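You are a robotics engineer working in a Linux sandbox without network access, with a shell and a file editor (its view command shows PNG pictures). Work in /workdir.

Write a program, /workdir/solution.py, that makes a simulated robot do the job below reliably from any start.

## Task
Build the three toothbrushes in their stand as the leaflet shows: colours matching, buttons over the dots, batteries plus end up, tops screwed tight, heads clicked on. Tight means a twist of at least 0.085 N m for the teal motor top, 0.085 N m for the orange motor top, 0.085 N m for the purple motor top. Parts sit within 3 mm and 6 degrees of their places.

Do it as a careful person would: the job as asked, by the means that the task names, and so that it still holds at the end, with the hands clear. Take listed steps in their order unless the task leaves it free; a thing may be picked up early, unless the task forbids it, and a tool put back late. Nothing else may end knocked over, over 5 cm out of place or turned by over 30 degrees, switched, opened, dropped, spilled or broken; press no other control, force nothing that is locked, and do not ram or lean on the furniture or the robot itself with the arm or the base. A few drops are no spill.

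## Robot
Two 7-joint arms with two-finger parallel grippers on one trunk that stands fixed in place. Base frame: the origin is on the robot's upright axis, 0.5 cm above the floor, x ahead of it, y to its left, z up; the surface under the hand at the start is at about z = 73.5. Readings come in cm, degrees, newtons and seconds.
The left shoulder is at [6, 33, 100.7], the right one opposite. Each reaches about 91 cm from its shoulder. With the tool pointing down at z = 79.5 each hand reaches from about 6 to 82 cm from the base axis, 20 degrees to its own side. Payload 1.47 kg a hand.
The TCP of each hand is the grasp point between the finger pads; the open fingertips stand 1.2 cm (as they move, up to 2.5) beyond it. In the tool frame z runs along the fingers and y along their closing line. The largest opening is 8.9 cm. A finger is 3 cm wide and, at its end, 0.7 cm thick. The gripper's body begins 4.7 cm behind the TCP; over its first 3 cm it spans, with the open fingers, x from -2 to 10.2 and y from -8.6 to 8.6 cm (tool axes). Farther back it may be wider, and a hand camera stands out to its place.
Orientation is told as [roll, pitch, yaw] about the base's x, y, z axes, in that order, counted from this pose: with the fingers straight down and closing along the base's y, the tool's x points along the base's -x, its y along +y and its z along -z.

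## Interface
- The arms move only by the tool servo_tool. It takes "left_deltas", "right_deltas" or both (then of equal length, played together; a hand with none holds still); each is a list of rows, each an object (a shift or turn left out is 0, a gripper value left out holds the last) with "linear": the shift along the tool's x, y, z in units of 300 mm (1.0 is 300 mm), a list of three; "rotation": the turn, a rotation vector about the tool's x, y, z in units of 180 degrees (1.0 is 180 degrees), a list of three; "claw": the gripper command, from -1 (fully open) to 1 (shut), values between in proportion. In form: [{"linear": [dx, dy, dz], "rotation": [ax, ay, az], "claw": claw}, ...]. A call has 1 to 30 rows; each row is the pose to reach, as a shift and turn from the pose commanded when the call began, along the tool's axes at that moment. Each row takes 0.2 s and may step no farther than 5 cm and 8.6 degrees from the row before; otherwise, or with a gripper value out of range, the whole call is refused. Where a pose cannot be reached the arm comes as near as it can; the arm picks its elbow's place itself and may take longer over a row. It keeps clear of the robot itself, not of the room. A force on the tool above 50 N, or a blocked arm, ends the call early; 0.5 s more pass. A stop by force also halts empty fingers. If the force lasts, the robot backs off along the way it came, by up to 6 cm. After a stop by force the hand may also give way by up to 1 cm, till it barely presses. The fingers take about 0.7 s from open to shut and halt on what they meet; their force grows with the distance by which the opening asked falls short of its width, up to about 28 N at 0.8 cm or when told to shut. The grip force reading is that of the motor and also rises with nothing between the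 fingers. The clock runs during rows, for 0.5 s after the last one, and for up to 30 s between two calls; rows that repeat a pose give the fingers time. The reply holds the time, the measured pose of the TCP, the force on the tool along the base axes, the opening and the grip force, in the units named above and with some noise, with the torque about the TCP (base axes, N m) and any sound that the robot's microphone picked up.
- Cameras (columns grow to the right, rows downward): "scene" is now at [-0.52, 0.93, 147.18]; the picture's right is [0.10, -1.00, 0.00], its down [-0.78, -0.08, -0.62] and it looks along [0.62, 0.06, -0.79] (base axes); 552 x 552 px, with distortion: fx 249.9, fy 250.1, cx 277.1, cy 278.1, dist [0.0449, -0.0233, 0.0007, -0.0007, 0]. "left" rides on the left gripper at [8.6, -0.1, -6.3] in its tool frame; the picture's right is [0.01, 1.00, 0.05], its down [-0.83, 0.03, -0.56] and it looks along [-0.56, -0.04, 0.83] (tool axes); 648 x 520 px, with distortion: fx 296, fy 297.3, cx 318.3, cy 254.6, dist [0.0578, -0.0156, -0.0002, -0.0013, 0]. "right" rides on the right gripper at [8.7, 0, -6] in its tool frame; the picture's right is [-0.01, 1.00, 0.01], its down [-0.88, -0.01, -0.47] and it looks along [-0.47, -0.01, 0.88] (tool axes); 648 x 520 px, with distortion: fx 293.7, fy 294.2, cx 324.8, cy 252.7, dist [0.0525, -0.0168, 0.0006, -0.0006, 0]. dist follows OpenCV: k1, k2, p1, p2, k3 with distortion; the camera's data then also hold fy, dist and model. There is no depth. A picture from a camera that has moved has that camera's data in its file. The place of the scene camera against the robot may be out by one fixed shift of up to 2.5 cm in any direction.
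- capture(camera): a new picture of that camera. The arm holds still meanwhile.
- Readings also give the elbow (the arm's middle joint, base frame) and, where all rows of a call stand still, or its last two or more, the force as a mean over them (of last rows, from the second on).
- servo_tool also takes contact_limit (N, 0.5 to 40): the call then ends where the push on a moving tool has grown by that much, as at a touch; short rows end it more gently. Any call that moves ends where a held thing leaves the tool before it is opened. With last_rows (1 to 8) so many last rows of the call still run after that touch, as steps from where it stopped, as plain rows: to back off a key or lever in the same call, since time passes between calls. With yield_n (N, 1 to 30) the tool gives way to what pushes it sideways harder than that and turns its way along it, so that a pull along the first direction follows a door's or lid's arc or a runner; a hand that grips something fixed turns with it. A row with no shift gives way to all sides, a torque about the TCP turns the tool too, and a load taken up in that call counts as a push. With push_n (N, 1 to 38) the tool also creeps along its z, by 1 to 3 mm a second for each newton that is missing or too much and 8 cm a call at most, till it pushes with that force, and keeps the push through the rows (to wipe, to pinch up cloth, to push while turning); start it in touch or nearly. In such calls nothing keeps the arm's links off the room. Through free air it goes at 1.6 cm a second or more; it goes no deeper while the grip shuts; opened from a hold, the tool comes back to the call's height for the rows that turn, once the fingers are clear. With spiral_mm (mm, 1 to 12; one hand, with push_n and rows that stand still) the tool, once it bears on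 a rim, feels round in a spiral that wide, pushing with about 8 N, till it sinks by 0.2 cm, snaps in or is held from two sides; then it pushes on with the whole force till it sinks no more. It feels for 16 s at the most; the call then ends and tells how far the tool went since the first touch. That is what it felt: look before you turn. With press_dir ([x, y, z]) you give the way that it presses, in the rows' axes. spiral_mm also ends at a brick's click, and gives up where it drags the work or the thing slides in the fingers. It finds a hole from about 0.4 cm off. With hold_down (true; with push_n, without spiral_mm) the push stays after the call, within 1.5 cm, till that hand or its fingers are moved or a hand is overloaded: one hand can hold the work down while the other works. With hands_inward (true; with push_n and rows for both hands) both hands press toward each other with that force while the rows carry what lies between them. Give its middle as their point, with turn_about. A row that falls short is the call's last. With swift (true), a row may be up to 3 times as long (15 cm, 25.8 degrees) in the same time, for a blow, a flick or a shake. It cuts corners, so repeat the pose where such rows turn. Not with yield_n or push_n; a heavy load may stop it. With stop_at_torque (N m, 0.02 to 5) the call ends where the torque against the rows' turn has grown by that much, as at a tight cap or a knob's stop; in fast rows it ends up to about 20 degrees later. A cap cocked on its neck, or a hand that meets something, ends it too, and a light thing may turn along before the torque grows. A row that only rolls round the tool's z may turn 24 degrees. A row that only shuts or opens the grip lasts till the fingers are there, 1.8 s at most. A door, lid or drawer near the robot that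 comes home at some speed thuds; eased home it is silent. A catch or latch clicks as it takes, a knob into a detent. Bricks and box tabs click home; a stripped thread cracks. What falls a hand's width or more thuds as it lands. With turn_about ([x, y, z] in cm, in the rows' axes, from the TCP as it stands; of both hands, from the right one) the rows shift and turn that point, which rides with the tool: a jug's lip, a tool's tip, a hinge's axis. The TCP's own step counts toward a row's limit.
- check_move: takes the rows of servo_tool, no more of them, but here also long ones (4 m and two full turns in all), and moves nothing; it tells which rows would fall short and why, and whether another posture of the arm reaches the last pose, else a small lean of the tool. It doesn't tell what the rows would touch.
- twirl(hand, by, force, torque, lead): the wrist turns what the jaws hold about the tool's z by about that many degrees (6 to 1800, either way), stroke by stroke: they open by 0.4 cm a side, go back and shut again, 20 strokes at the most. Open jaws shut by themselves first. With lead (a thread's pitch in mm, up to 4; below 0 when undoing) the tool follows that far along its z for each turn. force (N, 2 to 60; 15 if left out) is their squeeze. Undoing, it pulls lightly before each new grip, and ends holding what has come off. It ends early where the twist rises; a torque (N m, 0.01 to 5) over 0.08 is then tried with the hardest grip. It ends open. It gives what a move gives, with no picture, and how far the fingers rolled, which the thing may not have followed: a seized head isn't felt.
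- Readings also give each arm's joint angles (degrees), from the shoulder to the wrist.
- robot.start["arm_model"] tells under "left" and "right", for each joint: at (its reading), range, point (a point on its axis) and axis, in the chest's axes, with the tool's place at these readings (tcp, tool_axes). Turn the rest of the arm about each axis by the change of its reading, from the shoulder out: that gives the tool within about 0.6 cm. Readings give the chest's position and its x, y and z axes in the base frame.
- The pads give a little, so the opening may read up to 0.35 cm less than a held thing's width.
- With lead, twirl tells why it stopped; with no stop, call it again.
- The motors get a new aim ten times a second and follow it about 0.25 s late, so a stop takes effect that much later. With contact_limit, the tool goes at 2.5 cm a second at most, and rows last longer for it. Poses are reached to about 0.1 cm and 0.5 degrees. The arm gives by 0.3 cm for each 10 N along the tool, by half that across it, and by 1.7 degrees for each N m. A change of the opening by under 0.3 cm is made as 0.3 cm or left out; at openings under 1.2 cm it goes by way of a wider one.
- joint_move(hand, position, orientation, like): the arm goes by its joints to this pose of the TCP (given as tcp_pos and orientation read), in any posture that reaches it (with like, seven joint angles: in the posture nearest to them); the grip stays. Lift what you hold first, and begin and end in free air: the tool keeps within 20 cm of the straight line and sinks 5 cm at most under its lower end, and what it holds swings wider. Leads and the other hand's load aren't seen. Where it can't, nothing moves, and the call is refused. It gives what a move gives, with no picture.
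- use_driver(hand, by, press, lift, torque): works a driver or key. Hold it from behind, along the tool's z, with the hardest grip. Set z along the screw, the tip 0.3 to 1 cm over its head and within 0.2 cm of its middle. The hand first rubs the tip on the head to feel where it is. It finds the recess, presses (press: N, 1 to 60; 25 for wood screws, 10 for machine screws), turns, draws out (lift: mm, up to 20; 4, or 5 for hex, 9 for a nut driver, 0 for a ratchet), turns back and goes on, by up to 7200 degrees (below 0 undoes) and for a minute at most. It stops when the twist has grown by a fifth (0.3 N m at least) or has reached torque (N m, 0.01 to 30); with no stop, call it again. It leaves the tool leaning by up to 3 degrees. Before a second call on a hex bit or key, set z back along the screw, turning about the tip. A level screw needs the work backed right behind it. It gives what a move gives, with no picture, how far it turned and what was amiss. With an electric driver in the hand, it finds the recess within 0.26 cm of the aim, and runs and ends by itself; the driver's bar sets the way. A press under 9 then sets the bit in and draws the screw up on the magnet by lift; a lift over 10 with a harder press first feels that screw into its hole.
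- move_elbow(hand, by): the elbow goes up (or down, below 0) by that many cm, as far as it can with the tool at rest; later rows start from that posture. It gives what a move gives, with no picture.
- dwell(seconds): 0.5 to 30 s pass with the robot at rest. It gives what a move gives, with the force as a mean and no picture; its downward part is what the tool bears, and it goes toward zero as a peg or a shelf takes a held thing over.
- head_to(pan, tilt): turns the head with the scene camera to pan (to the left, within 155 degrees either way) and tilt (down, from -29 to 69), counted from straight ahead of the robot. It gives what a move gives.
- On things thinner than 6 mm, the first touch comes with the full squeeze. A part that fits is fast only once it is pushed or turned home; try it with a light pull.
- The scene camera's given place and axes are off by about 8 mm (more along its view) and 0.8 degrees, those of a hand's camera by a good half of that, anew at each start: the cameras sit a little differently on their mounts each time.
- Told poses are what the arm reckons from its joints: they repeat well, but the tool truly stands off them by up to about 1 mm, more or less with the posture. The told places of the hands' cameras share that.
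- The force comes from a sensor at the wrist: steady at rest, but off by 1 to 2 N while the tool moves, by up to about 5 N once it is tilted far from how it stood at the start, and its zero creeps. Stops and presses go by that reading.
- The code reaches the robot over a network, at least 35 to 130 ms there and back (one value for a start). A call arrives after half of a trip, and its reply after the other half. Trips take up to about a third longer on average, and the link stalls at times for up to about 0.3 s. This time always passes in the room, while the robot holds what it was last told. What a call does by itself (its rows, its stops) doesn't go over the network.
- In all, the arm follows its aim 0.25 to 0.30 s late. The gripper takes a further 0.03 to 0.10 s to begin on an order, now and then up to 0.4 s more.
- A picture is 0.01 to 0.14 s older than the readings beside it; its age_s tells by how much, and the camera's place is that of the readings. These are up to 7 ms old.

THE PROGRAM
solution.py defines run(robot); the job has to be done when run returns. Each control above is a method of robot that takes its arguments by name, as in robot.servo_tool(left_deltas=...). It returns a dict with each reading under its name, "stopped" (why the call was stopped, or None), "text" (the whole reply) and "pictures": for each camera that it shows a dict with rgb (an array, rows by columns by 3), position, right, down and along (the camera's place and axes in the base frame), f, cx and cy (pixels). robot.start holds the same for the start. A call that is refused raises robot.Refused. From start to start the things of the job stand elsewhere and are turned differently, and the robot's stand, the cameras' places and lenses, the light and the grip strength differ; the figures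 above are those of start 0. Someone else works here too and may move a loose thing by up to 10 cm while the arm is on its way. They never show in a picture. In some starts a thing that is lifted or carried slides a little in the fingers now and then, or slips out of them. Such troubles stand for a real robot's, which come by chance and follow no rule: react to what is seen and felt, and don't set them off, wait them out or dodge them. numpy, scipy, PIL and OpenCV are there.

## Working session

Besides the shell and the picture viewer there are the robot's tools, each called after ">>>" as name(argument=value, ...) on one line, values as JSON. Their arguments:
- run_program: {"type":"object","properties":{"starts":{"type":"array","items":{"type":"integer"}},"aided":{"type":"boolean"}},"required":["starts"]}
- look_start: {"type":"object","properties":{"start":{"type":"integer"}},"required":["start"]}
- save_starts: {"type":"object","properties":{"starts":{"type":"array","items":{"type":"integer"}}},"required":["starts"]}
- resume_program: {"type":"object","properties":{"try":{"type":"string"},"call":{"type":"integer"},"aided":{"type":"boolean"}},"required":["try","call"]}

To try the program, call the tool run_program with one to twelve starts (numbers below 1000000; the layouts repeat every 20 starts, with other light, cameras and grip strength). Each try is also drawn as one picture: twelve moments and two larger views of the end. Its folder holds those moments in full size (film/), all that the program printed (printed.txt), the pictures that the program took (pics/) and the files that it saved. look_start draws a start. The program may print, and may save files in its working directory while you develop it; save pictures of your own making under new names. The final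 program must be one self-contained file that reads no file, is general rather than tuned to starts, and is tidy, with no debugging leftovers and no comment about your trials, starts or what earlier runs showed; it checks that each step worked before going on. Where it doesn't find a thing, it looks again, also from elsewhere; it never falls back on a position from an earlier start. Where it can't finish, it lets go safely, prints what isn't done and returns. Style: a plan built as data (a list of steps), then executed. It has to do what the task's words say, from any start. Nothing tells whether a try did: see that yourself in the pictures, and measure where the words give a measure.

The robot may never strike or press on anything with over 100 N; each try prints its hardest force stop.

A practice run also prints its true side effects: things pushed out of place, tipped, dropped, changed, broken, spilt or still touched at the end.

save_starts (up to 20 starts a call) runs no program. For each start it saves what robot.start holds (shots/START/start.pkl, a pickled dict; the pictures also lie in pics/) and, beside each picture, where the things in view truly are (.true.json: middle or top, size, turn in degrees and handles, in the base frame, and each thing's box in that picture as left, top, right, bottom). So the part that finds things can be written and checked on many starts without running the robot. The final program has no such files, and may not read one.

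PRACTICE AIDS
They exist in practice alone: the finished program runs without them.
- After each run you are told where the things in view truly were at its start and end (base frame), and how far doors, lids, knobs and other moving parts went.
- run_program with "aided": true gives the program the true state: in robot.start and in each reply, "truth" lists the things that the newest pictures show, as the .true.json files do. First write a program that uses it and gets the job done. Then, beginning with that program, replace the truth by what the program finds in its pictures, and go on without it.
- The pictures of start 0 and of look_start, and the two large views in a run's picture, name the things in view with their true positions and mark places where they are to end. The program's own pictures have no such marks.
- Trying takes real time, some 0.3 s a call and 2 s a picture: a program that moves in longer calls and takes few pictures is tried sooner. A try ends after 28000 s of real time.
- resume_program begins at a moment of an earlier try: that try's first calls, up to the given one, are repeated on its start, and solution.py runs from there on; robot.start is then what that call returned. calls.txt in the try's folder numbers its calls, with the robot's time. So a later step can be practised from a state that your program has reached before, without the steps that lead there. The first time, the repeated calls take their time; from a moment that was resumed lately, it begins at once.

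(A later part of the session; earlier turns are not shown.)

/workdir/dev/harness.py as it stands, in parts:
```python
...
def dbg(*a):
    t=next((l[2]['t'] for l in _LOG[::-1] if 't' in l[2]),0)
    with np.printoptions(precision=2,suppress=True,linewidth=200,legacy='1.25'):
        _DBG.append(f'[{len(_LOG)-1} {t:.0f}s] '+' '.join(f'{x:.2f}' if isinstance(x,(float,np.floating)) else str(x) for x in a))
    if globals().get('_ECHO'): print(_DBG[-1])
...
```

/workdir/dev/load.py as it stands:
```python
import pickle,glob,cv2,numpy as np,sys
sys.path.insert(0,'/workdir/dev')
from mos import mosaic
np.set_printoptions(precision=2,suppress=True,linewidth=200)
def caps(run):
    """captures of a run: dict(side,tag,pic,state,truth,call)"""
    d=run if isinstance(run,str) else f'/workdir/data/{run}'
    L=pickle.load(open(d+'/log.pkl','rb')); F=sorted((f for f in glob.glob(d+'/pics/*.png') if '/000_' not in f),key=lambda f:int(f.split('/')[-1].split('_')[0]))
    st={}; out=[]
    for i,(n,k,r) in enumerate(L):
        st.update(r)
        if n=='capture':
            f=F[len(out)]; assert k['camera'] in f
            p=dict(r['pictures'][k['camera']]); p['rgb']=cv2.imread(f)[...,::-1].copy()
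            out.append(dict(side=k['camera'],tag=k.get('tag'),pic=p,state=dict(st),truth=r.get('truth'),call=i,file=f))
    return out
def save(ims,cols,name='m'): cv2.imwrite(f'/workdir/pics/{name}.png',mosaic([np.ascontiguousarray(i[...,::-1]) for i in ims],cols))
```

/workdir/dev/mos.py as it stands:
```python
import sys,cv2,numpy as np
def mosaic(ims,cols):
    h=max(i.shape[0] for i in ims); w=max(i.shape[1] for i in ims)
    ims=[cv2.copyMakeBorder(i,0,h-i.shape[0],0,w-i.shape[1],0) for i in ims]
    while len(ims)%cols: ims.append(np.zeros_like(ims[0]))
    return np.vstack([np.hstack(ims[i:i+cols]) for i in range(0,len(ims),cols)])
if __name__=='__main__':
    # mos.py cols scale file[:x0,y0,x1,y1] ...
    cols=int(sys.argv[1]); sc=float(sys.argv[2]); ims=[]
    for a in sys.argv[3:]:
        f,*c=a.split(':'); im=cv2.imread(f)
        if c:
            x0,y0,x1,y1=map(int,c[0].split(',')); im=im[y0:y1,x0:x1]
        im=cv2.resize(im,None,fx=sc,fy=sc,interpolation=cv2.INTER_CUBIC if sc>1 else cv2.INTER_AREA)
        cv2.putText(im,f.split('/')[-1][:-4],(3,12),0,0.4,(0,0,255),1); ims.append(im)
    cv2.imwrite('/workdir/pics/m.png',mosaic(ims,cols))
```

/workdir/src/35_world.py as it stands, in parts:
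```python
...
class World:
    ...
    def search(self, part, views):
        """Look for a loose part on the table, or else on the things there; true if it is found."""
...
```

```bash
cd /workdir && cat dev/slides.py dev/env.py py ed.py; ./dg 033_start224 405 426 250
```

```text
import glob,re,numpy as np
n=0;FP=[]
for f in sorted(glob.glob('/workdir/runs/0[2-9][0-9]_*/dbg.txt')):
    if '/025' in f or '/020' in f: continue
    g=None
    for l in open(f):
        m=re.search(r'gripped ERR\[([^\]]*)\].*tilt ([\d.]+)/(\d+)',l)
        if m: g=np.array(m[1].split(),float)
        m=re.search(r"^\[(\d+).*hold \w+ (?:brush's )?(\w+) \[([^\]]*)\] \[([^\]]*)\] (\S+) before ERR\[([^\]]*)\] yaw \S+ tilt (\S+) after ERR\[([^\]]*)\] yaw \S+ tilt (\S+)",l)
        if m and g is not None and len(m[3].split())==3:
            n+=1; a=lambda k:np.array(m[k].split(),float); d=a(6)-g; s=a(3)
            if m[2]!='top' and np.linalg.norm(d)>.17 and np.linalg.norm(a(6))>.17 or s[2]>3: print(f[14:-8].replace('_start',':'),m[1],m[2],s,'est',a(4),m[5],'true',a(6),m[7],'after',a(8))
            elif s[2]>1: FP.append((m[2][:3],round(float(s[1]-s[0]),2),float(s[2])))
            g=None
print(n,sorted(FP,key=lambda x:-x[1])[:16])
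from load import *
import glob as _g
for _f in sorted(_g.glob('/workdir/src/[0-8]*.py')): exec(compile(open(_f).read(),_f,'exec'))
def dbg(*a):
    if ECHO: print(*a)
ECHO=[]
def versus(*a): return ""
versus_stand=versus
class FakeArm:
    def __init__(s,side): s.side=side; s.mount=np.eye(4); s.zoom=1.; s.table=None
def views(run):
    arms={h:FakeArm(h) for h in('left','right')}; V=[]
    for c in caps(run):
        a=arms[c['side']]; st=c['state']
        a.pose=frame(Rotation.from_euler('xyz',st[a.side+'_orientation'],degrees=True).as_matrix(),st[a.side+'_tcp_pos'])@DOWN; a.gap=st[a.side+'_finger_gap']
        v=View(c['pic'],a); v.tag=c['tag']; v.truth=c['truth']; v.call=c['call']; V.append(v)
    return arms,V
def things(V):
    T={}
    for v in V:
        for t in v.truth or []: T[t['name'],tuple(t['centre']) if t['name']=='toothbrush battery' else 0]=t
    return list(T.values())
def thing(V,name): return [t for t in things(V) if t['name']==name][-1]
def tpose(t): return shift(*t['centre'][:2],t['foot_top_z'][0])@turn(z=t['yaw'])
import warnings; warnings.filterwarnings('ignore')
def calibrated(s):
    arms,V=views(s); st=[]
    for side,a in arms.items():
        C=[v for v in V if v.arm is a and not(s==7 and v.tag=='survey')]; t=thing(C,'toothbrush stand'); sc=t['size'][0]/23
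        D0={c:np.array([i*7.5,-2.4,1.6]) for c,i in zip(COLOURS,(-1,0,1))}
        O=[(v,D0[c],v.project(m)) for v,c,m in round_marks(C,t['foot_top_z'][0]+1.6,.05) if norm(m-apply(tpose(t),sc*D0[c]))<2.2]
        def f(x):
            a.mount=shift(*x[:3])@turn(*x[3:6]); P=tpose(t)@shift(*x[6:9])@turn(z=x[9])
            return np.r_[np.concatenate([v.project(apply(P,(sc+x[10]/100)*d))-uv for v,d,uv in O]),x[:6]/[.5,.5,1.4,.5,.5,.5]]
        r=least_squares(f,np.zeros(11),loss='cauchy',f_scale=1); f(r.x); a.cal=r.x; a.rms=np.median(abs(r.fun)); a.table=t['foot_top_z'][0]+r.x[8]; st.append(sc+r.x[10]/100)
    return arms,V,np.mean(st+[sc,sc])
def shape(kind,colour,sc,S=None): return [(colour if f=='paint' else f,sc*p) for f,p in (S or SHAPES)[kind]]
def truepart(t,sc,table):
    kind=t['name'].split()[-1]; colour=t['name'].split()[0] if kind!='battery' else 'green'
    if kind=='top': P=shift(*t['centre'])@turn(z=t['yaw'])@turn(y=t['tilt'])@shift(z=-2.7*sc)
    else: P=shift(*t['centre'][:2],table+(1.2*sc if kind=='head' else 0))@turn(z=t['yaw'])@shift(y=.2*(kind=='head'))
    return kind,colour,P
def overlay(v,pieces,P,size=330,margin=14,found=True):
    W=placed(pieces,P); px=v.project(np.vstack([p for _,p in W])); lo=px.min(0)-margin; hi=px.max(0)+margin; k=size/(hi-lo).max(); o=(lo+hi)/2-size/k/2
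    im=cv2.warpAffine(v.rgb,np.array([[k,0,-o[0]*k],[0,k,-o[1]*k]]),(size,size),flags=cv2.INTER_CUBIC)
    p,n,sig=visible_edges(v,W)
    for q,sg in zip((v.project(p)-o)*k,sig): cv2.circle(im,tuple(np.int32(q*16)),14,(255,255,0) if sg in PAINTS else (255,0,0),-1,cv2.LINE_AA,4)
    return im
def closesets(V):
    G={}
    for v in V:
        if isinstance(v.tag,tuple): G.setdefault((v.tag[0],tuple(v.tag[1])),[]).append(v)
    return [([t for t in things(V) if t['name']==n and tuple(t['centre'])==c][0],vs) for (n,c),vs in G.items()]
def world(s):
    arms,V=views(s); d,m=pickle.load(open(f'/tmp/w{s}.pkl','rb')); w=World(); w.found=d.pop('parts'); w.__dict__.update(d)
    for h in arms: arms[h].mount=m[h]
    return w,arms,V
def runworld(run,call):
    """world at the checkpoint at or before call, and the run's views"""
    d=_g.glob(f'/workdir/runs/{run}*')[0]; arms,V=views(d); ck=pickle.load(open(d+'/ck.pkl','rb'))
    words,dd,m=pickle.loads(ck[max(k for k in ck if k<=call)]); w=World(); P=dd.pop('parts'); w.__dict__.update(dd)
    for k,p in w.parts.items(): p.__dict__.update(P[k])
    arms['left'].mount,arms['right'].mount=m
    return w,{v.call:v for v in V}
def calls(run,a,b):
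    L=pickle.load(open(_g.glob(f'/workdir/runs/{run}*')[0]+'/log.pkl','rb'))
    for i in range(a,b+1):
        n,k,r=L[i]; h='left' if 'left' in str(k) else 'right' if 'right' in str(k) else h
        rows=k.get(h+'_deltas'); print(i,n,(len(rows),np.array(rows[-1].get('linear',[0]))*30,np.array(rows[-1].get('rotation',[0]))*180) if rows else '',{x:y for x,y in k.items() if x in('contact_limit','push_n','spiral_mm')},[r.get(h+'_'+x) for x in('tcp_pos','orientation','wrist_force')],r.get('t'),(r.get('stopped') or r.get('refused') or '')[:200],r.get('heard') or '')
def assembler(run,call):
    d=_g.glob(f'/workdir/runs/{run}*')[0]; L=pickle.load(open(d+'/log.pkl','rb')); st={}
    for e in L[:call+1]: st.update(e[2])
    class R: Refused=Exception; start=st
    A=Assembler(R); ck=pickle.load(open(d+'/ck.pkl','rb')); w=A.world
    words,dd,m=pickle.loads(ck[max(k for k in ck if k<=call)]); P=dd.pop('parts'); w.__dict__.update(dd)
    for k,p in w.parts.items(): p.__dict__.update(P[k])
    for a,x in zip(A.arms,m): a.mount=x
    return A,w,L
#!/bin/bash
cd /workdir/dev; OMP_NUM_THREADS=1 PYTHONPATH=$PYTHONPATH:/workdir/dev exec python3 "$@"
def sub(f,a,b):
    p='/workdir/src/'+[x for x in __import__('os').listdir('/workdir/src') if x.startswith(f)][0] if f[0].isdigit() else f
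    s=open(p).read(); assert s.count(a)==1,(s.count(a),a); open(p,'w').write(s.replace(a,b))
def between(f,a,z,b):
    """replace from a up to (not including) z"""
    p='/workdir/src/'+[x for x in __import__('os').listdir('/workdir/src') if x.startswith(f)][0]
    s=open(p).read(); assert s.count(a)==1,(s.count(a),a); i=s.index(a); j=s.index(z,i+1) if z else len(s); open(p,'w').write(s[:i]+b+s[j:])
[405 648s] confirm teal top 2 0.92 0.92  moved [ 0.05 -0.02 -0.01] [-0.    0.   -0.82] ERR[0.04 0.14 0.04] tilt 98.3/99
[405 648s] route teal top [(0.5, 'right', 65, True, array([ 48.54, -12.36]))]
[410 654s] there teal top False 0.95 ERR[0.04 0.14 0.04] tilt 98.3/99
[412 658s] gap teal top 2.69 2.72 27.70 [0.0, -0.4, -1.0]
[414 660s] gripped ERR[0.01 0.03 0.04] tilt 98.1/99
[416 663s] REFUSED joint_move it found no way there; nothing moved [ 19.79  -4.98  -1.39 153.01  54.4   -7.37  36.86]
[418 666s] REFUSED joint_move it found no way there; nothing moved [ 56.91  17.28   0.53 150.5   66.91 -59.77 -12.48]
[423 670s] SLID teal top [ 0.19  0.26 11.11] [-0.18  0.   -0.3 ] 0.00 before ERR[ 0.34 -0.03  0.43] tilt 0.1/2 after ERR[-0.01 -0.01  0.4 ] tilt 0.1/2
[423 670s] there teal handle False 0.49 ERR[-0.06  0.04  0.01] yaw -0.0 tilt 0.0/0
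[425 677s] lowered teal top [-0.03 -0.02  0.77] [-0.3, -0.8, -0.8] ERR[0.01 0.02 0.34] tilt 0.1/1
[426 680s] NUDGE teal top [ 0.04 -0.01  0.73] [-1.7, -1.7, 9.4]
```

```bash
cd /workdir && grep -H -E "SLID" runs/0*/dbg.txt | sed "s/ brush's//; s/runs\///; s/\/dbg.txt//" | cut -c1-230 | tail -40; cat dev/load.py
```

```text
020_start10:[97 143s] SLID
020_start10:[134 202s] SLID
020_start10:[175 271s] SLID
022_start10:[138 210s] SLID orange handle [0.54 0.62] [-0.08  0.    0.24] 2.00 before ERR[-0.03  0.06 -0.  ] yaw -1.2 tilt 0.1/0 after ERR[ 0.04  0.26 -0.24] yaw -1.2 tilt 2.0/0
022_start14:[103 148s] SLID teal handle [0.47 0.6 ] [-1.31  0.    0.4 ] -6.00 before ERR[-0.07 -0.02  0.08] yaw 0.8 tilt 0.1/0 after ERR[-0.98 -0.26 -0.34] yaw 0.7 tilt 5.9/0
022_start7:[450 734s] SLID orange top [0.07 0.32] [ 0.25  0.   -0.3 ] -2.00 before ERR[ 0.04 -0.24 -0.13] tilt 0.2/10 after ERR[ 0.04 -0.31  0.22] tilt 1.9/10
023_start19:[105 169s] SLID purple handle [0.46 0.75 3.62] [0.06 0.   0.06] 0.00 before ERR[-0.    0.07  0.01] yaw -0.7 tilt 0.1/0 after ERR[ 0.03  0.02 -0.05] yaw -0.7 tilt 0.1/0
023_start4:[436 718s] SLID teal top [0.29 0.44 4.93] [-0.32  0.   -0.03] -1.00 before ERR[ 0.39 -0.1   0.09] tilt 0.2/1 after ERR[ 0.28 -0.1  -0.19] tilt 0.8/1
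025_start110:[756 1267s] SLID purple head [0.45 0.71 3.25] [-0.18  0.    0.  ] 0.00 before ERR[0.05 0.02 0.08] yaw -0.8 tilt 0.2/0 after ERR[ 0.22 -0.04  0.08] yaw -0.8 tilt 0.2/0
026_start125:[1283 1889s] SLID purple handle [ 0.12  0.44 29.72] [0.34 0.   1.32] -1.00 before ERR[-0.08 -0.05  1.96] yaw -0.0 tilt 0.1/0 after ERR[0.21 0.24 0.64] yaw -0.0 tilt 0.9/0
026_start126:[559 793s] SLID purple top [0.18 0.37 3.13] [0.09 0.   0.15] 1.00 before ERR[ 0.08 -0.14 -0.29] tilt 0.1/0 after ERR[ 0.08 -0.02 -0.27] tilt 1.0/0
026_start126:[806 1156s] SLID orange battery [0.32 0.72 5.4 ] [-0.03  0.   -0.33] -1.00 before ERR[-0.03 -0.11 -0.19] tilt 90.1/91 after ERR[-0.03 -0.04  0.09] tilt 91.1/91
027_start132:[565 890s] SLID purple battery [0.12 0.68 6.61] [0.   0.   0.36] 0.00 before ERR[-0.23 -0.06  0.15] tilt 0.2/8 after ERR[-0.23 -0.06 -0.21] tilt 0.2/8
027_start133:[566 867s] SLID orange top [0.08 0.1  7.15] [-0.07  0.   -0.06] 2.00 before ERR[ 0.72 -0.73  3.62] tilt 0.1/27 after ERR[ 0.59 -0.6   3.58] tilt 2.0/27
027_start134:[132 198s] SLID teal handle [0.22 0.48 7.15] [0.24 0.   0.12] 0.00 before ERR[0.08 0.23 0.24] yaw -0.4 tilt 0.1/1 after ERR[0.01 0.04 0.06] yaw -0.4 tilt 0.1/1
027_start136:[769 1288s] SLID teal top [0.38 0.51 4.62] [-0.33  0.   -0.03] -1.00 before ERR[0.07 0.07 0.4 ] tilt 0.2/3 after ERR[-0.04  0.01  0.12] tilt 1.2/3
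027_start137:[373 556s] SLID teal top [0.32 0.39 3.64] [0.05 0.   0.06] 10.00 before ERR[-0.07  0.03  0.66] tilt 98.2/108 after ERR[-0.23  0.03  0.18] tilt 108.2/108
027_start139:[185 283s] SLID orange handle [ 0.14  0.28 49.06] [0.54 0.   1.41] -5.00 before ERR[ 0.14 -0.03  1.98] yaw -0.2 tilt 0.2/1 after ERR[-0.32  0.09  0.47] yaw -0.2 tilt 4.9/1
027_start145:[1100 1771s] SLID teal top [0.18 0.33 3.05] [-0.12  0.    0.  ] 0.00 before ERR[-0.   -0.03 -0.01] tilt 0.1/1 after ERR[-0.01  0.02 -0.12] tilt 0.1/1
028_start143:[908 1339s] SLID orange head [0.52 0.66 3.04] [0.18 0.   0.  ] 0.00 before ERR[-0.07  0.06  0.22] yaw -0.2 tilt 0.1/0 after ERR[0.1  0.02 0.22] yaw -0.2 tilt 0.1/0
028_start144:[407 594s] SLID teal battery [0.26 0.59 8.25] [0.06 0.   0.48] 0.00 before ERR[0.09 0.07 0.61] tilt 0.2/1 after ERR[0.13 0.03 0.13] tilt 0.2/1
028_start149:[312 521s] SLID teal top [0.3  0.45 3.31] [-0.12  0.   -0.06] 0.00 before ERR[-0.02  0.02  0.17] tilt 0.3/3 after ERR[-0.11 -0.    0.07] tilt 0.3/3
028_start149:[424 717s] SLID orange top [0.42 0.48 3.01] [0.03 0.   0.04] 8.00 before ERR[0.07 0.01 0.65] tilt 98.5/108 after ERR[ 0.07 -0.11  0.23] tilt 106.5/108
030_start167:[636 971s] SLID teal top [0.28 0.55 4.35] [-0.11  0.   -0.03] 1.00 before ERR[-0.04  0.09  0.21] tilt 0.1/1 after ERR[-0.01  0.02  0.1 ] tilt 1.1/1
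030_start174:[1206 1837s] SLID purple head [0.18 0.31 5.  ] [0.06 0.   0.18] 0.00 before ERR[ 0.03 -0.    0.15] yaw 0.1 tilt 83.8/88 after ERR[-0.01  0.04 -0.03] yaw 0.1 tilt 83.8/88
033_start223:[617 1007s] SLID teal top [0.29 0.39 3.48] [0.06 0.   0.12] 0.00 before ERR[-0.17 -0.3  -0.12] tilt 0.1/5 after ERR[-0.1  -0.18 -0.12] tilt 0.1/5
033_start224:[423 670s] SLID teal top [ 0.19  0.26 11.11] [-0.18  0.   -0.3 ] 0.00 before ERR[ 0.34 -0.03  0.43] tilt 0.1/2 after ERR[-0.01 -0.01  0.4 ] tilt 0.1/2
033_start232:[109 168s] SLID teal handle [0.55 0.64 4.16] [0.58 0.   0.02] 7.00 before ERR[-0.07  0.21 -0.04] yaw 0.3 tilt 0.4/8 after ERR[-0.05  0.1  -0.1 ] yaw 0.2 tilt 7.4/8
033_start233:[105 164s] SLID teal handle [ 0.14  0.72 11.96] [0.   0.   0.36] 0.00 before ERR[0.05 0.01 0.46] yaw 0.2 tilt 0.1/0 after ERR[0.05 0.01 0.1 ] yaw 0.2 tilt 0.1/0
033_start233:[292 476s] SLID purple handle [0.37 0.58 5.04] [0.   0.   0.18] 0.00 before ERR[-0.04 -0.02  0.15] yaw -0.9 tilt 0.2/0 after ERR[-0.04 -0.02 -0.03] yaw -0.9 tilt 0.2/0
033_start236:[528 916s] SLID teal top [0.25 0.38 4.12] [0.06 0.   0.12] 0.00 before ERR[-0.14 -0.21 -0.19] tilt 0.0/2 after ERR[-0.02 -0.14 -0.18] tilt 0.0/2
import pickle,glob,cv2,numpy as np,sys
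sys.path.insert(0,'/workdir/dev')
from mos import mosaic
np.set_printoptions(precision=2,suppress=True,linewidth=200)
def caps(run):
    """captures of a run: dict(side,tag,pic,state,truth,call)"""
    d=run if isinstance(run,str) else f'/workdir/data/{run}'
    L=pickle.load(open(d+'/log.pkl','rb')); F=sorted((f for f in glob.glob(d+'/pics/*.png') if '/000_' not in f),key=lambda f:int(f.split('/')[-1].split('_')[0]))
    st={}; out=[]
    for i,(n,k,r) in enumerate(L):
        st.update(r)
        if n=='capture':
            f=F[len(out)]; assert k['camera'] in f
            p=dict(r['pictures'][k['camera']]); p['rgb']=cv2.imread(f)[...,::-1].copy()
            out.append(dict(side=k['camera'],tag=k.get('tag'),pic=p,state=dict(st),truth=r.get('truth'),call=i,file=f))
    return out
def save(ims,cols,name='m'): cv2.imwrite(f'/workdir/pics/{name}.png',mosaic([np.ascontiguousarray(i[...,::-1]) for i in ims],cols))
```

```bash
cd /workdir && sed -n 1,208p src/30_vision.py
```

```text
# -------------------------------------------------------------------- vision

REACHES = (12, 7, 4, 2, 2)  # how many pixels away the rounds of a fit look for edges


class View:
    """A picture by a hand's camera, freed of the lens's distortion."""

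    def __init__(self, picture, arm):
        self.arm, self.tool, self.gap = arm, arm.pose, arm.gap
        axes = [picture[name] for name in ("right", "down", "along")]
        self.told = frame(np.transpose(axes), picture["position"])
        self.focal = np.array([picture["f"], picture.get("fy", picture["f"])])
        self.centre = np.array([picture["cx"], picture["cy"]])
        lens = np.vstack([np.c_[np.diag(self.focal), self.centre], [0, 0, 1]])
        dist = np.array(picture.get("dist", [0] * 5), float)
        self.rgb = cv2.undistort(np.maximum(np.uint8(picture["rgb"]), 1), lens, dist)

    @property
    def camera(self):
        return self.told @ self.arm.mount

    @property
    def place(self):
        return self.camera[:3, 3]

    def project(self, points):
        camera = self.camera
        local = (points - camera[:3, 3]) @ camera[:3, :3]
        slopes = local[..., :2] / np.maximum(local[..., 2:], 0.5)
        return slopes * self.focal + self.centre

    def rays(self, pixels):
        slopes = (np.atleast_2d(pixels) - self.centre) / self.focal
        return np.c_[slopes, np.ones(len(slopes))] @ self.camera[:3, :3].T

    def on_level(self, pixels, height):
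        """The points at this height that the pixels show."""
        rays = self.rays(pixels)
        return self.place + rays * (height - self.place[2]) / np.minimum(rays[:, 2:], -0.01)

    def on_pieces(self, pixels, pieces):
        """The points on a thing that the pixels show, for those pixels that do show it."""
        rays, depths = self.rays(pixels), np.full(len(pixels), np.inf)
        for _, corners in pieces:
            faces = np.unique(ConvexHull(corners).equations.round(4), axis=0)
            slopes = rays @ faces[:, :3].T
            crossings = (0.1 - faces @ [*self.place, 1]) / slopes
            entry = np.where(slopes < 0, crossings, 0).max(1)
            hit = entry < np.where(slopes > 0, crossings, np.inf).min(1)
            depths[hit] = np.minimum(depths, entry)[hit]
        return self.place + (rays * depths[:, None])[depths < np.inf]

    @cached_property
    def signals(self):
        """For each finish a map that is high where the picture shows it."""
        red, green, blue = cv2.split(cv2.GaussianBlur(np.float32(self.rgb), (0, 0), 0.7))
        value = np.maximum(np.maximum(red, green), blue)
        light = np.minimum(value + 40, 200)
        return {"teal": (np.minimum(green, blue) - red) / light,
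                "orange": (red - np.maximum(green, blue)) / light,
                "purple": (blue - green - np.maximum(green - red, 0)) / light,
                "green": (green - red - 2 * np.maximum(blue - red, 0)) / light,
                "white": (blue - (red + green) / 2) / light + value / 1000,
                "black": -np.log(value + 25) / 3}

    @cached_property
    def open_area(self):
        """A mask of the pixels that show the room, not the gripper."""
        boxes = [apply(self.tool, grid(*zip(*box))) for box in hand_boxes(self.gap)[:-3]]
        return cv2.erode(self.uncovered(boxes) & self.rgb.any(2), np.ones((7, 7)), borderValue=0)

    @cached_property
    def edges(self):
        """The edginess of the picture, with its real and imaginary parts as two channels."""
        edges = edginess(self, np.indices(self.rgb.shape[1::-1]).T)
        return np.float32(np.dstack([edges.real, edges.imag]))

    def uncovered(self, bodies):
        mask = np.ones(self.rgb.shape[:2], np.uint8)
        for points in bodies:
            cv2.fillConvexPoly(mask, cv2.convexHull(np.int32(self.project(points))), 0)
        return mask

    def without(self, bodies):
        """This view, less what some convex bodies hide."""
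        view = copy(self)
        view.signals = self.signals
        view.open_area = self.open_area & cv2.erode(self.uncovered(bodies), np.ones((5, 5)))
        return view

    def shows(self, points):
        return sample(self.open_area, self.project(np.atleast_2d(points))) > 0

    def blobs(self, colour, level):
        """The outlines of the patches that have more of a colour than this level."""
        mask = np.uint8(self.signals[colour] > level)
        outlines, _ = cv2.findContours(mask, cv2.RETR_LIST, cv2.CHAIN_APPROX_NONE)
        return [line[:, 0] for line in outlines if cv2.contourArea(line, oriented=True) < -12]


def sample(image, pixels):
    shape = pixels.shape[:-1] + image.shape[2:]
    if not pixels.size:
        return np.zeros(shape)
    pixels = np.float32(pixels).reshape(len(pixels), -1, 2)
    return cv2.remap(image, pixels, None, cv2.INTER_LINEAR).reshape(shape)


def patch(points):
    """The middle and the area of a level outline."""
    moments = cv2.moments(np.float32(points[:, :2]))
    area = moments["m00"] + 1e-9
    return np.array([moments["m10"] / area, moments["m01"] / area, points[0, 2]]), area


def visible_edges(view, pieces):
    """Points along the edges that a thing shows, with normals and the signal that falls there."""
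    pieces = sorted(pieces, key=lambda piece: norm(piece[1].mean(0) - view.place))
    sides, points, normals, owners = [], [], [], []
    for index, (_, corners) in enumerate(pieces):
        pixels = view.project(corners)
        ring = cv2.convexHull(np.float32(pixels), returnPoints=False)[:, 0]
        ring = np.append(ring, ring[0])
        steps = np.diff(pixels[ring], axis=0)
        lengths = norm(steps, axis=1) + 1e-9
        outward = steps[:, ::-1] * [1, -1] / lengths[:, None]
        sides.append((outward, (outward * pixels[ring[:-1]]).sum(1)))
        run = np.append(0, np.cumsum(lengths))
        marks = np.linspace(0, run[-1], min(1 + int(run[-1] / 2.5), 200), endpoint=False)
        points.append(np.transpose([np.interp(marks, run, axis) for axis in corners[ring].T]))
        normals.append(outward[np.searchsorted(run, marks, "right") - 1])
        owners += [index] * len(marks)
    points, normals = np.vstack(points), np.vstack(normals)
    finishes = np.array([finish for finish, _ in pieces] + ["room"])

    def finish_at(pixels):
        covers = [(pixels @ outward.T < offsets).all(1) for outward, offsets in sides]
        return finishes[np.argmax(covers + [np.ones(len(pixels))], axis=0)]

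    pixels = view.project(points)
    own = finishes[owners]
    inner, outer = (finish_at(pixels + side * normals) for side in (-1.5, 1.5))
    on_paint = np.isin(outer, PAINTS)
    signal = np.where(on_paint, outer, own)
    keep = (inner == own) & (outer != own) & view.shows(points)
    return points[keep], (normals * np.where(on_paint, -1, 1)[:, None])[keep], signal[keep]


def find_edges(view, pieces, reach):
    """Match a thing's edges to the picture's, up to so many pixels away.

    Gives the points, their normals, how far the picture's edges lie off, and how clear they are.
    """
    points, normals, signal = visible_edges(view, pieces)
    steps = np.arange(-reach - 1.25, reach + 1.3, 0.25)
    lines = view.project(points)[:, None] + normals[:, None] * steps[:, None]
    profiles = np.zeros(lines.shape[:2])
    for name in set(signal):
        profiles[signal == name] = sample(view.signals[name], lines[signal == name])
    falls, steps = profiles[:, :-10] - profiles[:, 10:], steps[5:-5]
    best = (falls * (1 - 0.3 * (steps / max(reach, 6)) ** 2)).argmax(1)
    clarity = np.clip(falls[np.arange(len(best)), best] / 0.07 - 0.25, 0, 1)
    return points, normals, steps[best], clarity * (abs(steps[best]) < reach), signal


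def placed(pieces, pose):
    return [(finish, apply(pose, points)) for finish, points in pieces]


def support(pieces, pose, views, reach=2):
    """The share of a thing's edges that the views bear out, were it at this pose."""
    found = [find_edges(view, placed(pieces, pose), reach) for view in views]
    clarity, signal = (np.concatenate([edges[k] for edges in found]) for k in (3, 4))
    weights = np.where(signal == "white", 0.4, 1)
    return clarity @ weights / (weights.sum() + 4)


def fit(pieces, pose, views, slack, reaches=REACHES, pivot=None):
    """Move a thing till its edges lie on those in the views.

    The slack tells how far it may be off along and about each of the pivot's axes.
    """
    def moved(change):
        change = change * slack
        return pivot @ shift(*change[:3]) @ turn(*change[3:]) @ inv(pivot) @ pose

    pivot = shift(*pose[:3, 3]) if pivot is None else pivot
    change = np.zeros(7)  # the last entry is how far paint seems to bleed over its edges
    for reach in reaches:
        now = moved(change[:6])
        nudges = [moved(change[:6] + 0.01 * unit) @ inv(now) for unit in np.eye(6)]
        rows = []
        for view in views:
            points, normals, offsets, clarity, signal = find_edges(view, placed(pieces, now), reach)
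            moves = [view.project(apply(nudge, points)) - view.project(points) for nudge in nudges]
            slopes = 100 * (moves * normals).sum(2)
            weights = clarity * np.where(np.isin(signal, PAINTS), 1, 0.3)
            rows.append(np.transpose([*slopes, 0.3 * np.isin(signal, PAINTS), offsets, weights]))
        rows = np.vstack(rows)
        slopes, wanted = rows[:, :7], rows[:, 7] + rows[:, :6] @ change[:6]
        for spread in np.array([1, 0.6, 0.4, 0.3]) * reach:
            weighted = slopes.T * rows[:, 8] / (1 + ((wanted - slopes @ change) / spread) ** 2) / 3
            change = np.linalg.solve(weighted @ slopes + np.eye(7), weighted @ wanted)
    return moved(change[:6])
```

```bash
cd /workdir && grep -H -E "NUDGE" runs/02[6-9]*/dbg.txt runs/03[0-2]*/dbg.txt runs/033_start{223,232,233,236,237}/dbg.txt | grep -E " top " | sed "s/ brush's//; s/runs\///; s/\/dbg.txt//" | cut -c1-130 | head -60; echo; grep -h -E "lowered .* top " runs/02[6-9]*/dbg.txt runs/03[0-2]*/dbg.txt | sed -E 's/.*top \[([^]]*)\].*/\1/' | awk '{printf "%.1f\n",$3}' | sort -n | uniq -c | tr '\n' ' '; echo; grep -h -E "inspect .* top " runs/02[6-9]*/dbg.txt runs/03[0-3]*/dbg.txt | sed -E 's/.*top \[([^]]*)\].*/\1/' | awk '{printf "%.1f\n",$3}' | sort -n | uniq -c | tr '\n' ' '
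```

```text
027_start139:[486 761s] NUDGE purple top [ 0.05 -0.08  0.05] [-3.1, 1.7, 8.8]
027_start151:[763 1116s] NUDGE purple top [ 0.07 -0.09  0.33] [-1.0, 1.2, 8.5]
027_start151:[882 1336s] NUDGE orange top [ 0.1  -0.15  1.03] [-0.7, 1.1, 10.5]
027_start151:[888 1346s] NUDGE orange top [ 0.04 -0.03  1.08] [0.9, 0.6, 9.8]
028_start144:[984 1501s] NUDGE purple top [0.06 0.04 0.69] [-1.7, -2.8, 9.0]
030_start167:[405 604s] NUDGE purple top [0.09 0.05 0.19] [-1.0, -0.6, 10.0]
030_start175:[529 850s] NUDGE teal top [ 0.05 -0.02  0.85] [0.7, 0.6, 9.8]
030_start175:[535 860s] NUDGE teal top [ 0.09 -0.01  0.86] [1.0, 0.2, 9.9]

      1 -0.3       7 -0.2      19 -0.1      63 -0.0      45 0.0      33 0.1      39 0.2      21 0.3       4 0.4       3 0.5       1 0.6       1 0.7       2 0.8       2 0.9       1 1.1       1 1.2       1 3.7       3 3.8 
     28 0.1      66 0.2      17 0.3       1 0.7 
```

```bash
cd /workdir && sed -n 120,227p src/50_planning.py
```

```text
    def picks(self, part):
        grips = [*self.grips(part, part.pose), *([] if part.standing else self.end_grips(part))]
        return self.at(part, grips, [part.pose])

    def blocker(self, part):
        """The loose neighbour that has to make way before a hand can take a part, if any."""
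        def distance(other):
            return norm(self.world.body(other) - self.world.middle(part) - [0, 0, 7], axis=1).min()

        near = [other for other in self.world.known(part)
                if not other.mounted and distance(other) < 9]
        return min(near, key=distance) if near and not self.picks(part) else None

    def route(self, part, aside=False):
        """The grip with which to put a part down next, and whether that is at its seat."""
        picks, ways = self.picks(part), []
        ready = part.kind == "top" or part.standing and (part.facing_known or not part.has_front)
        if ready and not aside:
            ways = [(grip.cost + abs(grip.posture - grip.before.posture).max() / 300, grip, True)
                    for grip in self.at_seat(part, picks)]
        lying = max(RESTS[part.kind], key=lambda rest: rest[2, :3] @ part.pose[2, :3])
        lying = shift(z=0.25) @ lying  # room for fingertips that reach far round it
        for rest in map(self.world.resting, [UPRIGHT] + [lying] * (not part.standing)):
            if any(cost < DETOUR + 1 for cost, _, _ in ways):
                break
            poses = self.stopovers(part, rest, part.pose[:3, 3])
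            onward = self.grips(part, rest)
            if rest[2, 2] > 0.8 or part.kind == "top":
                onward = self.at_seat(part, onward)
            else:
                onward = [replace(grip, cost=25) for grip in onward if grip.lean == 55]
            firsts = self.at(part, cheapest(picks, 4 if part.standing else 16), poses)
            seconds = self.at(part, cheapest(onward, 4), poses)
            for rank, pose in enumerate(poses):
                rest_cost = min((grip.cost for grip in seconds if grip.pose is pose), default=50)
                ways += [(DETOUR + grip.cost / 2 + rest_cost + rank / 60, grip, False)
                         for grip in firsts if grip.pose is pose]
        if not ways:
            raise Setback(f"no hand can take the {part}")
        dbg('route', part, [(round(c, 1), g.arm.side, g.lean, f, g.pose[:2, 3]) for c, g, f in [min(ways, key=lambda way: way[0])]])  #D
        return min(ways, key=itemgetter(0))[1:]

    def way_out(self, arm):
        """The grip with which a hand can set down what it holds."""
        grip = Grip(arm, 0, inv(arm.hold), arm.gap, 0)
        for rest in RESTS[arm.held.kind]:
            poses = self.stopovers(arm.held, self.world.resting(rest), arm.pose[:3, 3])
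            if grips := self.at(arm.held, [grip], poses):
                return cheapest(grips, 1)[0]
        raise Setback(f"there is no place to set the {arm.held} down")

    def on_brush(self, part):
        """The possible grips on the uppermost part of a brush."""
        size = self.world.measures(part)
        pose = part.pose if part.has_front else self.world.seat(part)
        lift = size.length - size.grip_standing + 1.2
        if grips := self.at(part, self.grips(part, UPRIGHT), [pose], seated=True, lift=lift):
            return grips
        raise Setback(f"no hand gets at the {part}")

    def stroke(self, top):
        """A grip on a mounted top from which the hand can screw it down, and by what angle."""
        ring = {(grip.arm, grip.lean, round(heading(grip.grasp[:, 1]) / 15) % 24): grip
                for grip in self.on_brush(top)}
        strokes = []
        for (arm, lean, index), first in ring.items():
            last, worst = first, first.cost
            for count in range(1, 11):
                grip = ring.get((arm, lean, (index - count) % 24))
                if grip is None or abs(grip.posture - last.posture).max() > 45:
                    break
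                last, worst = grip, max(worst, grip.cost)
                strokes.append((worst + 12 / count, first, 15 * count))
        if not strokes:
            raise Setback(f"no hand can turn the {top}")
        return min(strokes, key=itemgetter(0))[1:]

    def stance(self, arms, options, gap, headroom):
        """The best of some poses for a hand, each with its cost: (arm, tool, posture) or None."""
        least, best = np.inf, None
        for arm in arms:
            boxes = arm.boxes() if arm.held else np.vstack([hand_boxes(gap), hand_boxes(0)])
            choices = [(tool, extra + 0.7 * arm.parked) for tool, extra in options(arm)
                       if lowest(tool, boxes) > self.world.table + headroom]
            for batch in batched(sorted(choices, key=lambda choice: choice[1]), 20):
                tools, extras = zip(*batch)
                if extras[0] < least:
                    costs, postures = arm.rate(tools, boxes, self.world.obstacles())
                    for cost, tool, posture in zip(costs + extras, tools, postures):
                        if cost < least:
                            least, best = cost, (arm, tool, posture)
        return best

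    def vantage(self, point, azimuth):
        """A stance from which a camera looks at a point from about this side."""
        def options(arm):
            for lean, yaw in product((0, 15, 30, 45), range(0, 360, 30)):
                tool = turn(z=arm.bearing(point)) @ turn(y=-lean) @ turn(z=yaw) @ DOWN
                for aside, slant in product(range(-90, 91, 30), (40, 25)):
                    ray = (turn(z=azimuth + aside) @ turn(y=slant))[:3, 2]
                    off = np.degrees(np.arccos(-ray @ tool[:3, :3] @ SIGHT))
                    for distance in (17, 20, 24, 29) * int(off < 22):
                        yield (shift(*point + distance * ray) @ tool @ shift(*-LENS),
                               (lean + off + 2 * abs(aside) - 2 * slant + 4 * distance) / 40)

        arms = [arm for arm in self.arms if arm.held] or self.arms
        return self.stance(arms, options, LOOKING_GAP, HEADROOM)
```

```bash
cd /workdir && ./dg 027_start151 872 905 200 | head -22; echo; ./dg 028_start144 975 1000 200 | head -14; echo; ./dg 030_start175 520 550 200 | head -18; echo; ./dg 033_start224 490 530 200 | head -20; grep -H -E "inspect .* top .*0\.(6|7)[0-9]? ?\] " runs/0[23]*/dbg.txt | head -3
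```

```text
[872 1317s] gripped ERR[-0.01 -0.11  0.08] tilt 98.4/99
[879 1328s] hold orange top [0.53 0.58 1.13] [0. 0. 0.] 0.00 before ERR[-0.   -0.2   0.05] tilt 0.2/0 after ERR[-0.   -0.2   0.05] tilt 0.2/0
[879 1328s] there orange handle False 0.93 ERR[-0.01 -0.02 -0.05] yaw -0.4 tilt 0.0/0
[881 1334s] lowered orange top [ 0.07 -0.02  1.12] [0.2, 1.3, 2.4] ERR[-0.03 -0.14  0.07] tilt 0.2/0
[882 1336s] NUDGE orange top [ 0.1  -0.15  1.03] [-0.7, 1.1, 10.5]
[885 1339s] hold orange top [0.86 0.86 0.  ] [0. 0. 0.] 0.00 before ERR[ 0.03 -0.17  0.04] tilt 0.3/0 after ERR[ 0.03 -0.17  0.04] tilt 0.3/0
[887 1344s] lowered orange top [-0.03  0.09  1.17] [0.5, 1.0, 2.0] ERR[-0.01 -0.16  0.09] tilt 0.7/1
[888 1346s] NUDGE orange top [ 0.04 -0.03  1.08] [0.9, 0.6, 9.8]
[891 1348s] hold orange top [0.82 0.82 0.26] [0. 0. 0.] 0.00 before ERR[ 0.02 -0.16  0.08] tilt 0.8/1 after ERR[ 0.02 -0.16  0.08] tilt 0.8/1
[893 1353s] lowered orange top [-0.03  0.15  0.5 ] [1.1, 0.8, 2.1] ERR[-0.02 -0.21  0.12] tilt 0.9/2
[904 1366s] confirm orange top 2 0.75 0.65  moved [-0.08 -0.04  0.23] [ 0.02 -0.   -0.57] ERR[ 0.08 -0.1  -0.12] tilt 0.0/0
[904 1366s] inspect orange top [-0.06 -0.06  0.23] [  0.01   0.02 -90.57]
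[904 1366s] == screw the orange top tight cpu 85
[904 1366s] stroke right 0 120 0.06

[981 1492s] hold purple top [0.55 0.55 0.  ] [0. 0. 0.] 0.00 before ERR[-0.1   0.13 -0.17] tilt 0.2/1 after ERR[-0.1   0.13 -0.17] tilt 0.2/1
[981 1492s] there purple handle False 0.58 ERR[0.06 0.14 0.03] yaw 1.1 tilt 0.0/0
[983 1499s] lowered purple top [ 0.04 -0.    0.72] [-0.1, -2.2, 0.4] ERR[-0.09  0.14 -0.07] tilt 0.1/1
[984 1501s] NUDGE purple top [0.06 0.04 0.69] [-1.7, -2.8, 9.0]
[987 1503s] hold purple top [0.68 0.72 0.81] [0. 0. 0.] 0.00 before ERR[-0.12  0.15 -0.1 ] tilt 0.2/1 after ERR[-0.12  0.15 -0.1 ] tilt 0.2/1
[989 1510s] lowered purple top [-0.06 -0.03  0.23] [-0.3, -2.4, 0.2] ERR[-0.07  0.18 -0.16] tilt 0.1/0

[526 842s] hold teal top [0.29 0.31 0.8 ] [0. 0. 0.] 0.00 before ERR[ 0.06  0.02 -0.06] tilt 0.1/1 after ERR[ 0.06  0.02 -0.06] tilt 0.1/1
[526 842s] there teal handle False 0.61 ERR[-0.11  0.04 -0.05] yaw -0.4 tilt 0.0/0
[528 848s] lowered teal top [-0.   -0.    0.93] [0.5, 0.1, 1.0] ERR[-0.01  0.04 -0.05] tilt 0.1/1
[529 850s] NUDGE teal top [ 0.05 -0.02  0.85] [0.7, 0.6, 9.8]
[532 852s] hold teal top [0.8  0.83 0.82] [0. 0. 0.] 0.00 before ERR[ 0.01  0.02 -0.11] tilt 0.1/1 after ERR[ 0.01  0.02 -0.11] tilt 0.1/1
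[534 858s] lowered teal top [-0.01  0.05  0.95] [0.4, 0.2, 1.2] ERR[ 0.02  0.05 -0.04] tilt 0.7/1
[535 860s] NUDGE teal top [ 0.09 -0.01  0.86] [1.0, 0.2, 9.9]
[538 862s] hold teal top [0.68 0.69 0.26] [0. 0. 0.] 0.00 before ERR[ 0.04  0.08 -0.14] tilt 0.7/1 after ERR[ 0.04  0.08 -0.14] tilt 0.7/1
[540 869s] lowered teal top [-0.07  0.07  0.21] [0.4, 0.2, 0.9] ERR[ 0.04  0.06 -0.08] tilt 0.7/1

[491 791s] lowered teal top [ 0.   -0.18  0.74] [-0.4, -1.9, -1.7] ERR[-0.06 -0.02  0.29] tilt 0.8/1
[492 793s] NUDGE teal top [-0.01 -0.2   0.7 ] [-2.3, -3.9, 9.3]
[495 795s] hold teal top [0.76 0.76 0.  ] [0. 0. 0.] 0.00 before ERR[-0.02 -0.02  0.34] tilt 0.7/1 after ERR[-0.02 -0.02  0.34] tilt 0.7/1
[495 795s] SETBACK the teal top did not go down to its seat
[509 816s] hold teal top [0.48 0.49 0.93] [0. 0. 0.] 0.00 before ERR[-0.08 -0.03  0.33] tilt 0.8/1 after ERR[-0.08 -0.03  0.33] tilt 0.8/1
[511 820s] lowered teal top [0.37 0.26 7.71] [-0.1, -0.8, -0.9] ERR[-0.03 -0.05  0.26] tilt 1.2/1
[520 833s] confirm teal top 2 0.23 0.23  moved [-0.9 -0.3 -0. ] [0.   0.   3.22] ERR[5.7  6.8  1.63] tilt 0.0/90
[520 833s] search teal top 0 2 0.62 ERR[ 2.17  2.53 -0.08] tilt 98.3/90
[526 843s] confirm teal top 2 0.63 0.63  moved [-0.03  0.03 -0.03] [ 0.   0.  -1.2] ERR[ 2.18  2.52 -0.11] tilt 98.3/90
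[526 843s] route teal top [(0.5, 'left', 75, True, array([ 48.53, -12.37]))]
runs/027_start139/dbg.txt:[468 730s] inspect purple brush's top [0.03 0.03 0.71] [-27.67   0.62  -0.04]
```

```bash
cd /workdir && grep -H -E "pressed .* False" runs/02[3-9]*/dbg.txt runs/03*/dbg.txt | sed "s/ brush's//; s/runs\///; s/\/dbg.txt//" | cut -c1-170; grep -h -E "pressed .* True" runs/02[5-9]*/dbg.txt runs/03*/dbg.txt | sed -E 's/.*True \[([^]]*)\].*/\1/' | awk '{printf "%.1f\n",$3}' | sort -n | uniq -c | tr '\n' ' '; echo; grep -H fingertips runs/02[3-9]*/dbg.txt runs/03*/dbg.txt | cut -c1-150; grep -n -B14 -E "pressed .* False" runs/033_start223/dbg.txt | grep -v -E "\] (stand|there)" | sed "s/ brush's//" | cut -c1-190
```

```text
033_start223:[829 1333s] pressed orange head False [ 0.01  0.01 -0.01] [-0.2, -0.4, 2.4] ERR[ 0.58 -0.05  0.06] yaw 0.6 tilt 0.0/0 [(137.0, 83.7, 0), (-17.0, 78.4, 0), (-
033_start223:[1081 1689s] pressed teal head False [-0.03 -0.1  -0.09] [0.7, -0.2, 1.8] ERR[0.29 0.64 0.06] yaw 0.6 tilt 0.0/0 [(133.0, 83.7, 0), (-19.0, 78.4, 0), (-15.0,
      1 -0.4       3 -0.3       7 -0.2      49 -0.1      25 -0.0      19 0.0      13 0.1       2 0.2       4 0.3       1 0.5       1 0.8 
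346-[812 1307s] NUDGE orange head [-0.06  0.04  1.39] [0.2, -0.5, 2.3]
347-[815 1309s] hold orange head [0.72 0.73 0.48] [0. 0. 0.] 0.00 before ERR[ 0.37 -0.11 -0.02] yaw 0.7 tilt 0.1/0 after ERR[ 0.37 -0.11 -0.02] yaw 0.7 tilt 0.1/0
348-[817 1314s] lowered orange head [-0.01 -0.02  0.41] [0.2, -0.4, -0.2] ERR[ 0.36 -0.1  -0.03] yaw 0.7 tilt 0.1/0
349-[818 1316s] press [-0.01 -0.02 -0.35] [-0.1   0.03  0.  ] [0.3, -0.2, -0.2] False
350-[819 1317s] press [ 0.04  0.02 -0.44] [-0.03 -0.1  -0.  ] [-0.1, -0.4, 3.1] False
351-[820 1319s] press [ 0.08  0.06 -0.44] [ 0.04 -0.22  0.1 ] [-0.8, -0.6, 7.3] False
352-[821 1320s] press [ 0.06  0.05 -0.45] [ 0.21 -0.37  0.  ] [-0.7, -0.7, 9.6] False
353-[822 1322s] press [ 0.09  0.02 -0.45] [ 0.14 -0.25  0.1 ] [-1.2, -0.7, 13.9] False
354-[823 1323s] press [ 0.09  0.05 -0.46] [ 0.14 -0.25  0.1 ] [-1.6, -1.3, 18.1] False
355-[824 1324s] press [ 0.05  0.1  -0.47] [ 0.28 -0.49  0.1 ] [-2.0, -1.5, 21.8] False
356-[825 1326s] press [ 0.01  0.06 -0.48] [ 0.04 -0.22 -0.4 ] [-1.7, -0.8, 25.6] False
357-[826 1327s] press [ 0.04  0.03 -0.46] [ 0.28 -0.49  0.2 ] [-2.7, -1.5, 30.0] False
358-[827 1328s] press [ 0.08  0.07 -0.46] [ 0.03  0.1  -0.  ] [-2.5, -1.0, 32.8] False
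359-[828 1330s] press [ 0.03  0.02 -0.47] [ 0.12  0.07 -0.  ] [-2.3, -0.7, 34.0] False
360:[829 1333s] pressed orange head False [ 0.01  0.01 -0.01] [-0.2, -0.4, 2.4] ERR[ 0.58 -0.05  0.06] yaw 0.6 tilt 0.0/0 [(137.0, 83.7, 0), (-17.0, 78.4, 0), (-15.0, 75.1, 0)]
--
467-[1066 1665s] hold teal head [0.77 0.77 0.  ] [0. 0. 0.] 0.00 before ERR[0.08 0.33 0.01] yaw 1.5 tilt 0.1/0 after ERR[0.08 0.33 0.01] yaw 1.5 tilt 0.1/0
468-[1068 1670s] lowered teal head [-0.   -0.07  0.39] [0.7, -0.2, -0.7] ERR[0.16 0.33 0.05] yaw 1.5 tilt 0.1/0
469-[1069 1672s] press [-0.03 -0.01 -0.23] [-0. -0.  0.] [0.5, -0.2, -0.7] False
470-[1070 1673s] press [ 0.01  0.01 -0.43] [-0. -0.  0.] [0.3, -0.2, 1.8] False
471-[1071 1675s] press [ 0.06  0.05 -0.43] [ 0.17 -0.15  0.  ] [-0.2, -0.4, 6.2] False
472-[1072 1676s] press [ 0.04  0.06 -0.44] [ 0.24 -0.27 -0.  ] [-0.4, -0.7, 10.7] False
473-[1073 1678s] press [ 0.11  0.04 -0.42] [ 0.4  -0.42  0.1 ] [-1.2, -0.9, 15.0] False
474-[1074 1679s] press [ 0.09  0.04 -0.43] [ 0.36 -0.2   0.1 ] [-1.0, -1.3, 19.0] False
475-[1075 1680s] press [ 0.08  0.07 -0.44] [ 0.11 -0.34  0.1 ] [-1.3, -1.4, 23.4] False
476-[1076 1682s] press [ 0.04  0.05 -0.47] [ 0.18 -0.47  0.1 ] [-1.4, -1.8, 27.8] False
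477-[1077 1683s] press [ 0.06  0.02 -0.47] [-0.08 -0.29  0.1 ] [-1.3, -1.6, 30.5] False
478-[1078 1684s] press [ 0.02  0.02 -0.48] [-0.01 -0.41  0.1 ] [-1.2, -1.7, 32.2] False
479-[1079 1685s] press [ 0.07  0.02 -0.5 ] [ 0.12  0.07 -0.4 ] [-0.5, -1.4, 32.3] False
480-[1080 1686s] press [ 0.01  0.06 -0.52] [ 0.07 -0.12  0.1 ] [-0.5, -1.8, 34.3] False
481:[1081 1689s] pressed teal head False [-0.03 -0.1  -0.09] [0.7, -0.2, 1.8] ERR[0.29 0.64 0.06] yaw 0.6 tilt 0.0/0 [(133.0, 83.7, 0), (-19.0, 78.4, 0), (-15.0, 75.1, 0)]
```

```bash
cd /workdir && ./py - <<'E'
import glob,re,numpy as np
out=[]
for f in sorted(glob.glob('/workdir/runs/0[2-3][0-9]_*/dbg.txt')):
    P=[];R=[]
    for l in open(f):
        m=re.search(r'\] press \[([^\]]*)\] \[[^\]]*\] \[([^\]]*)\] (\w+)',l)
        if m: P.append((float(m[1].split()[2]),float(m[2].split(',')[2]),m[3]))
        if 'lowered' in l: P=[]
        if 'pressed' in l and 'True' in l and len(P)>1:
            R.append((P[-2][1],round(P[-2][0]-P[-1][0],2)))
    if R: out.append((max(r[0] for r in R),f[14:-8].replace('_start',':'),R))
for o in sorted(out)[::-1][:10]: print(o)
print(len(out),[o[0] for o in sorted(out)])
E
```

```text
(31.4, '028:153', [(14.4, 0.36), (31.4, 0.48), (26.7, 0.42)])
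(29.6, '030:177', [(19.9, 0.37), (17.3, 0.41), (29.6, 0.63)])
(29.6, '025:115', [(18.5, 0.38), (29.6, 0.45), (15.7, 0.36)])
(29.5, '023:5', [(23.4, 0.43), (29.5, 0.39), (18.0, 0.42)])
(29.2, '027:139', [(23.9, 0.4), (29.2, 0.4), (28.7, 0.65)])
(29.1, '030:175', [(29.1, 0.63), (26.7, 0.55), (18.3, 0.39)])
(29.1, '028:168', [(29.1, 0.44), (28.5, 0.53), (20.2, 0.41)])
(29.1, '028:140', [(18.4, 0.38), (29.1, 0.67), (16.3, 0.37)])
(28.6, '032:212', [(14.2, 0.45), (24.8, 0.39), (28.6, 0.46)])
(28.5, '023:1', [(28.5, 0.59), (17.7, 0.45), (19.8, 0.39)])
56 [15.0, 16.0, 19.1, 19.3, 19.5, 20.7, 21.5, 22.0, 22.2, 22.3, 22.5, 22.7, 22.8, 22.9, 23.2, 23.5, 23.8, 24.1, 24.4, 24.6, 24.6, 25.2, 25.3, 25.4, 25.8, 26.0, 26.3, 26.5, 26.6, 26.6, 26.6, 26.8, 26.9, 27.0, 27.0, 27.0, 27.2, 27.3, 27.4, 27.4, 27.4, 27.5, 27.5, 27.7, 27.8, 28.0, 28.5, 28.6, 29.1, 29.1, 29.1, 29.2, 29.5, 29.6, 29.6, 31.4]
```

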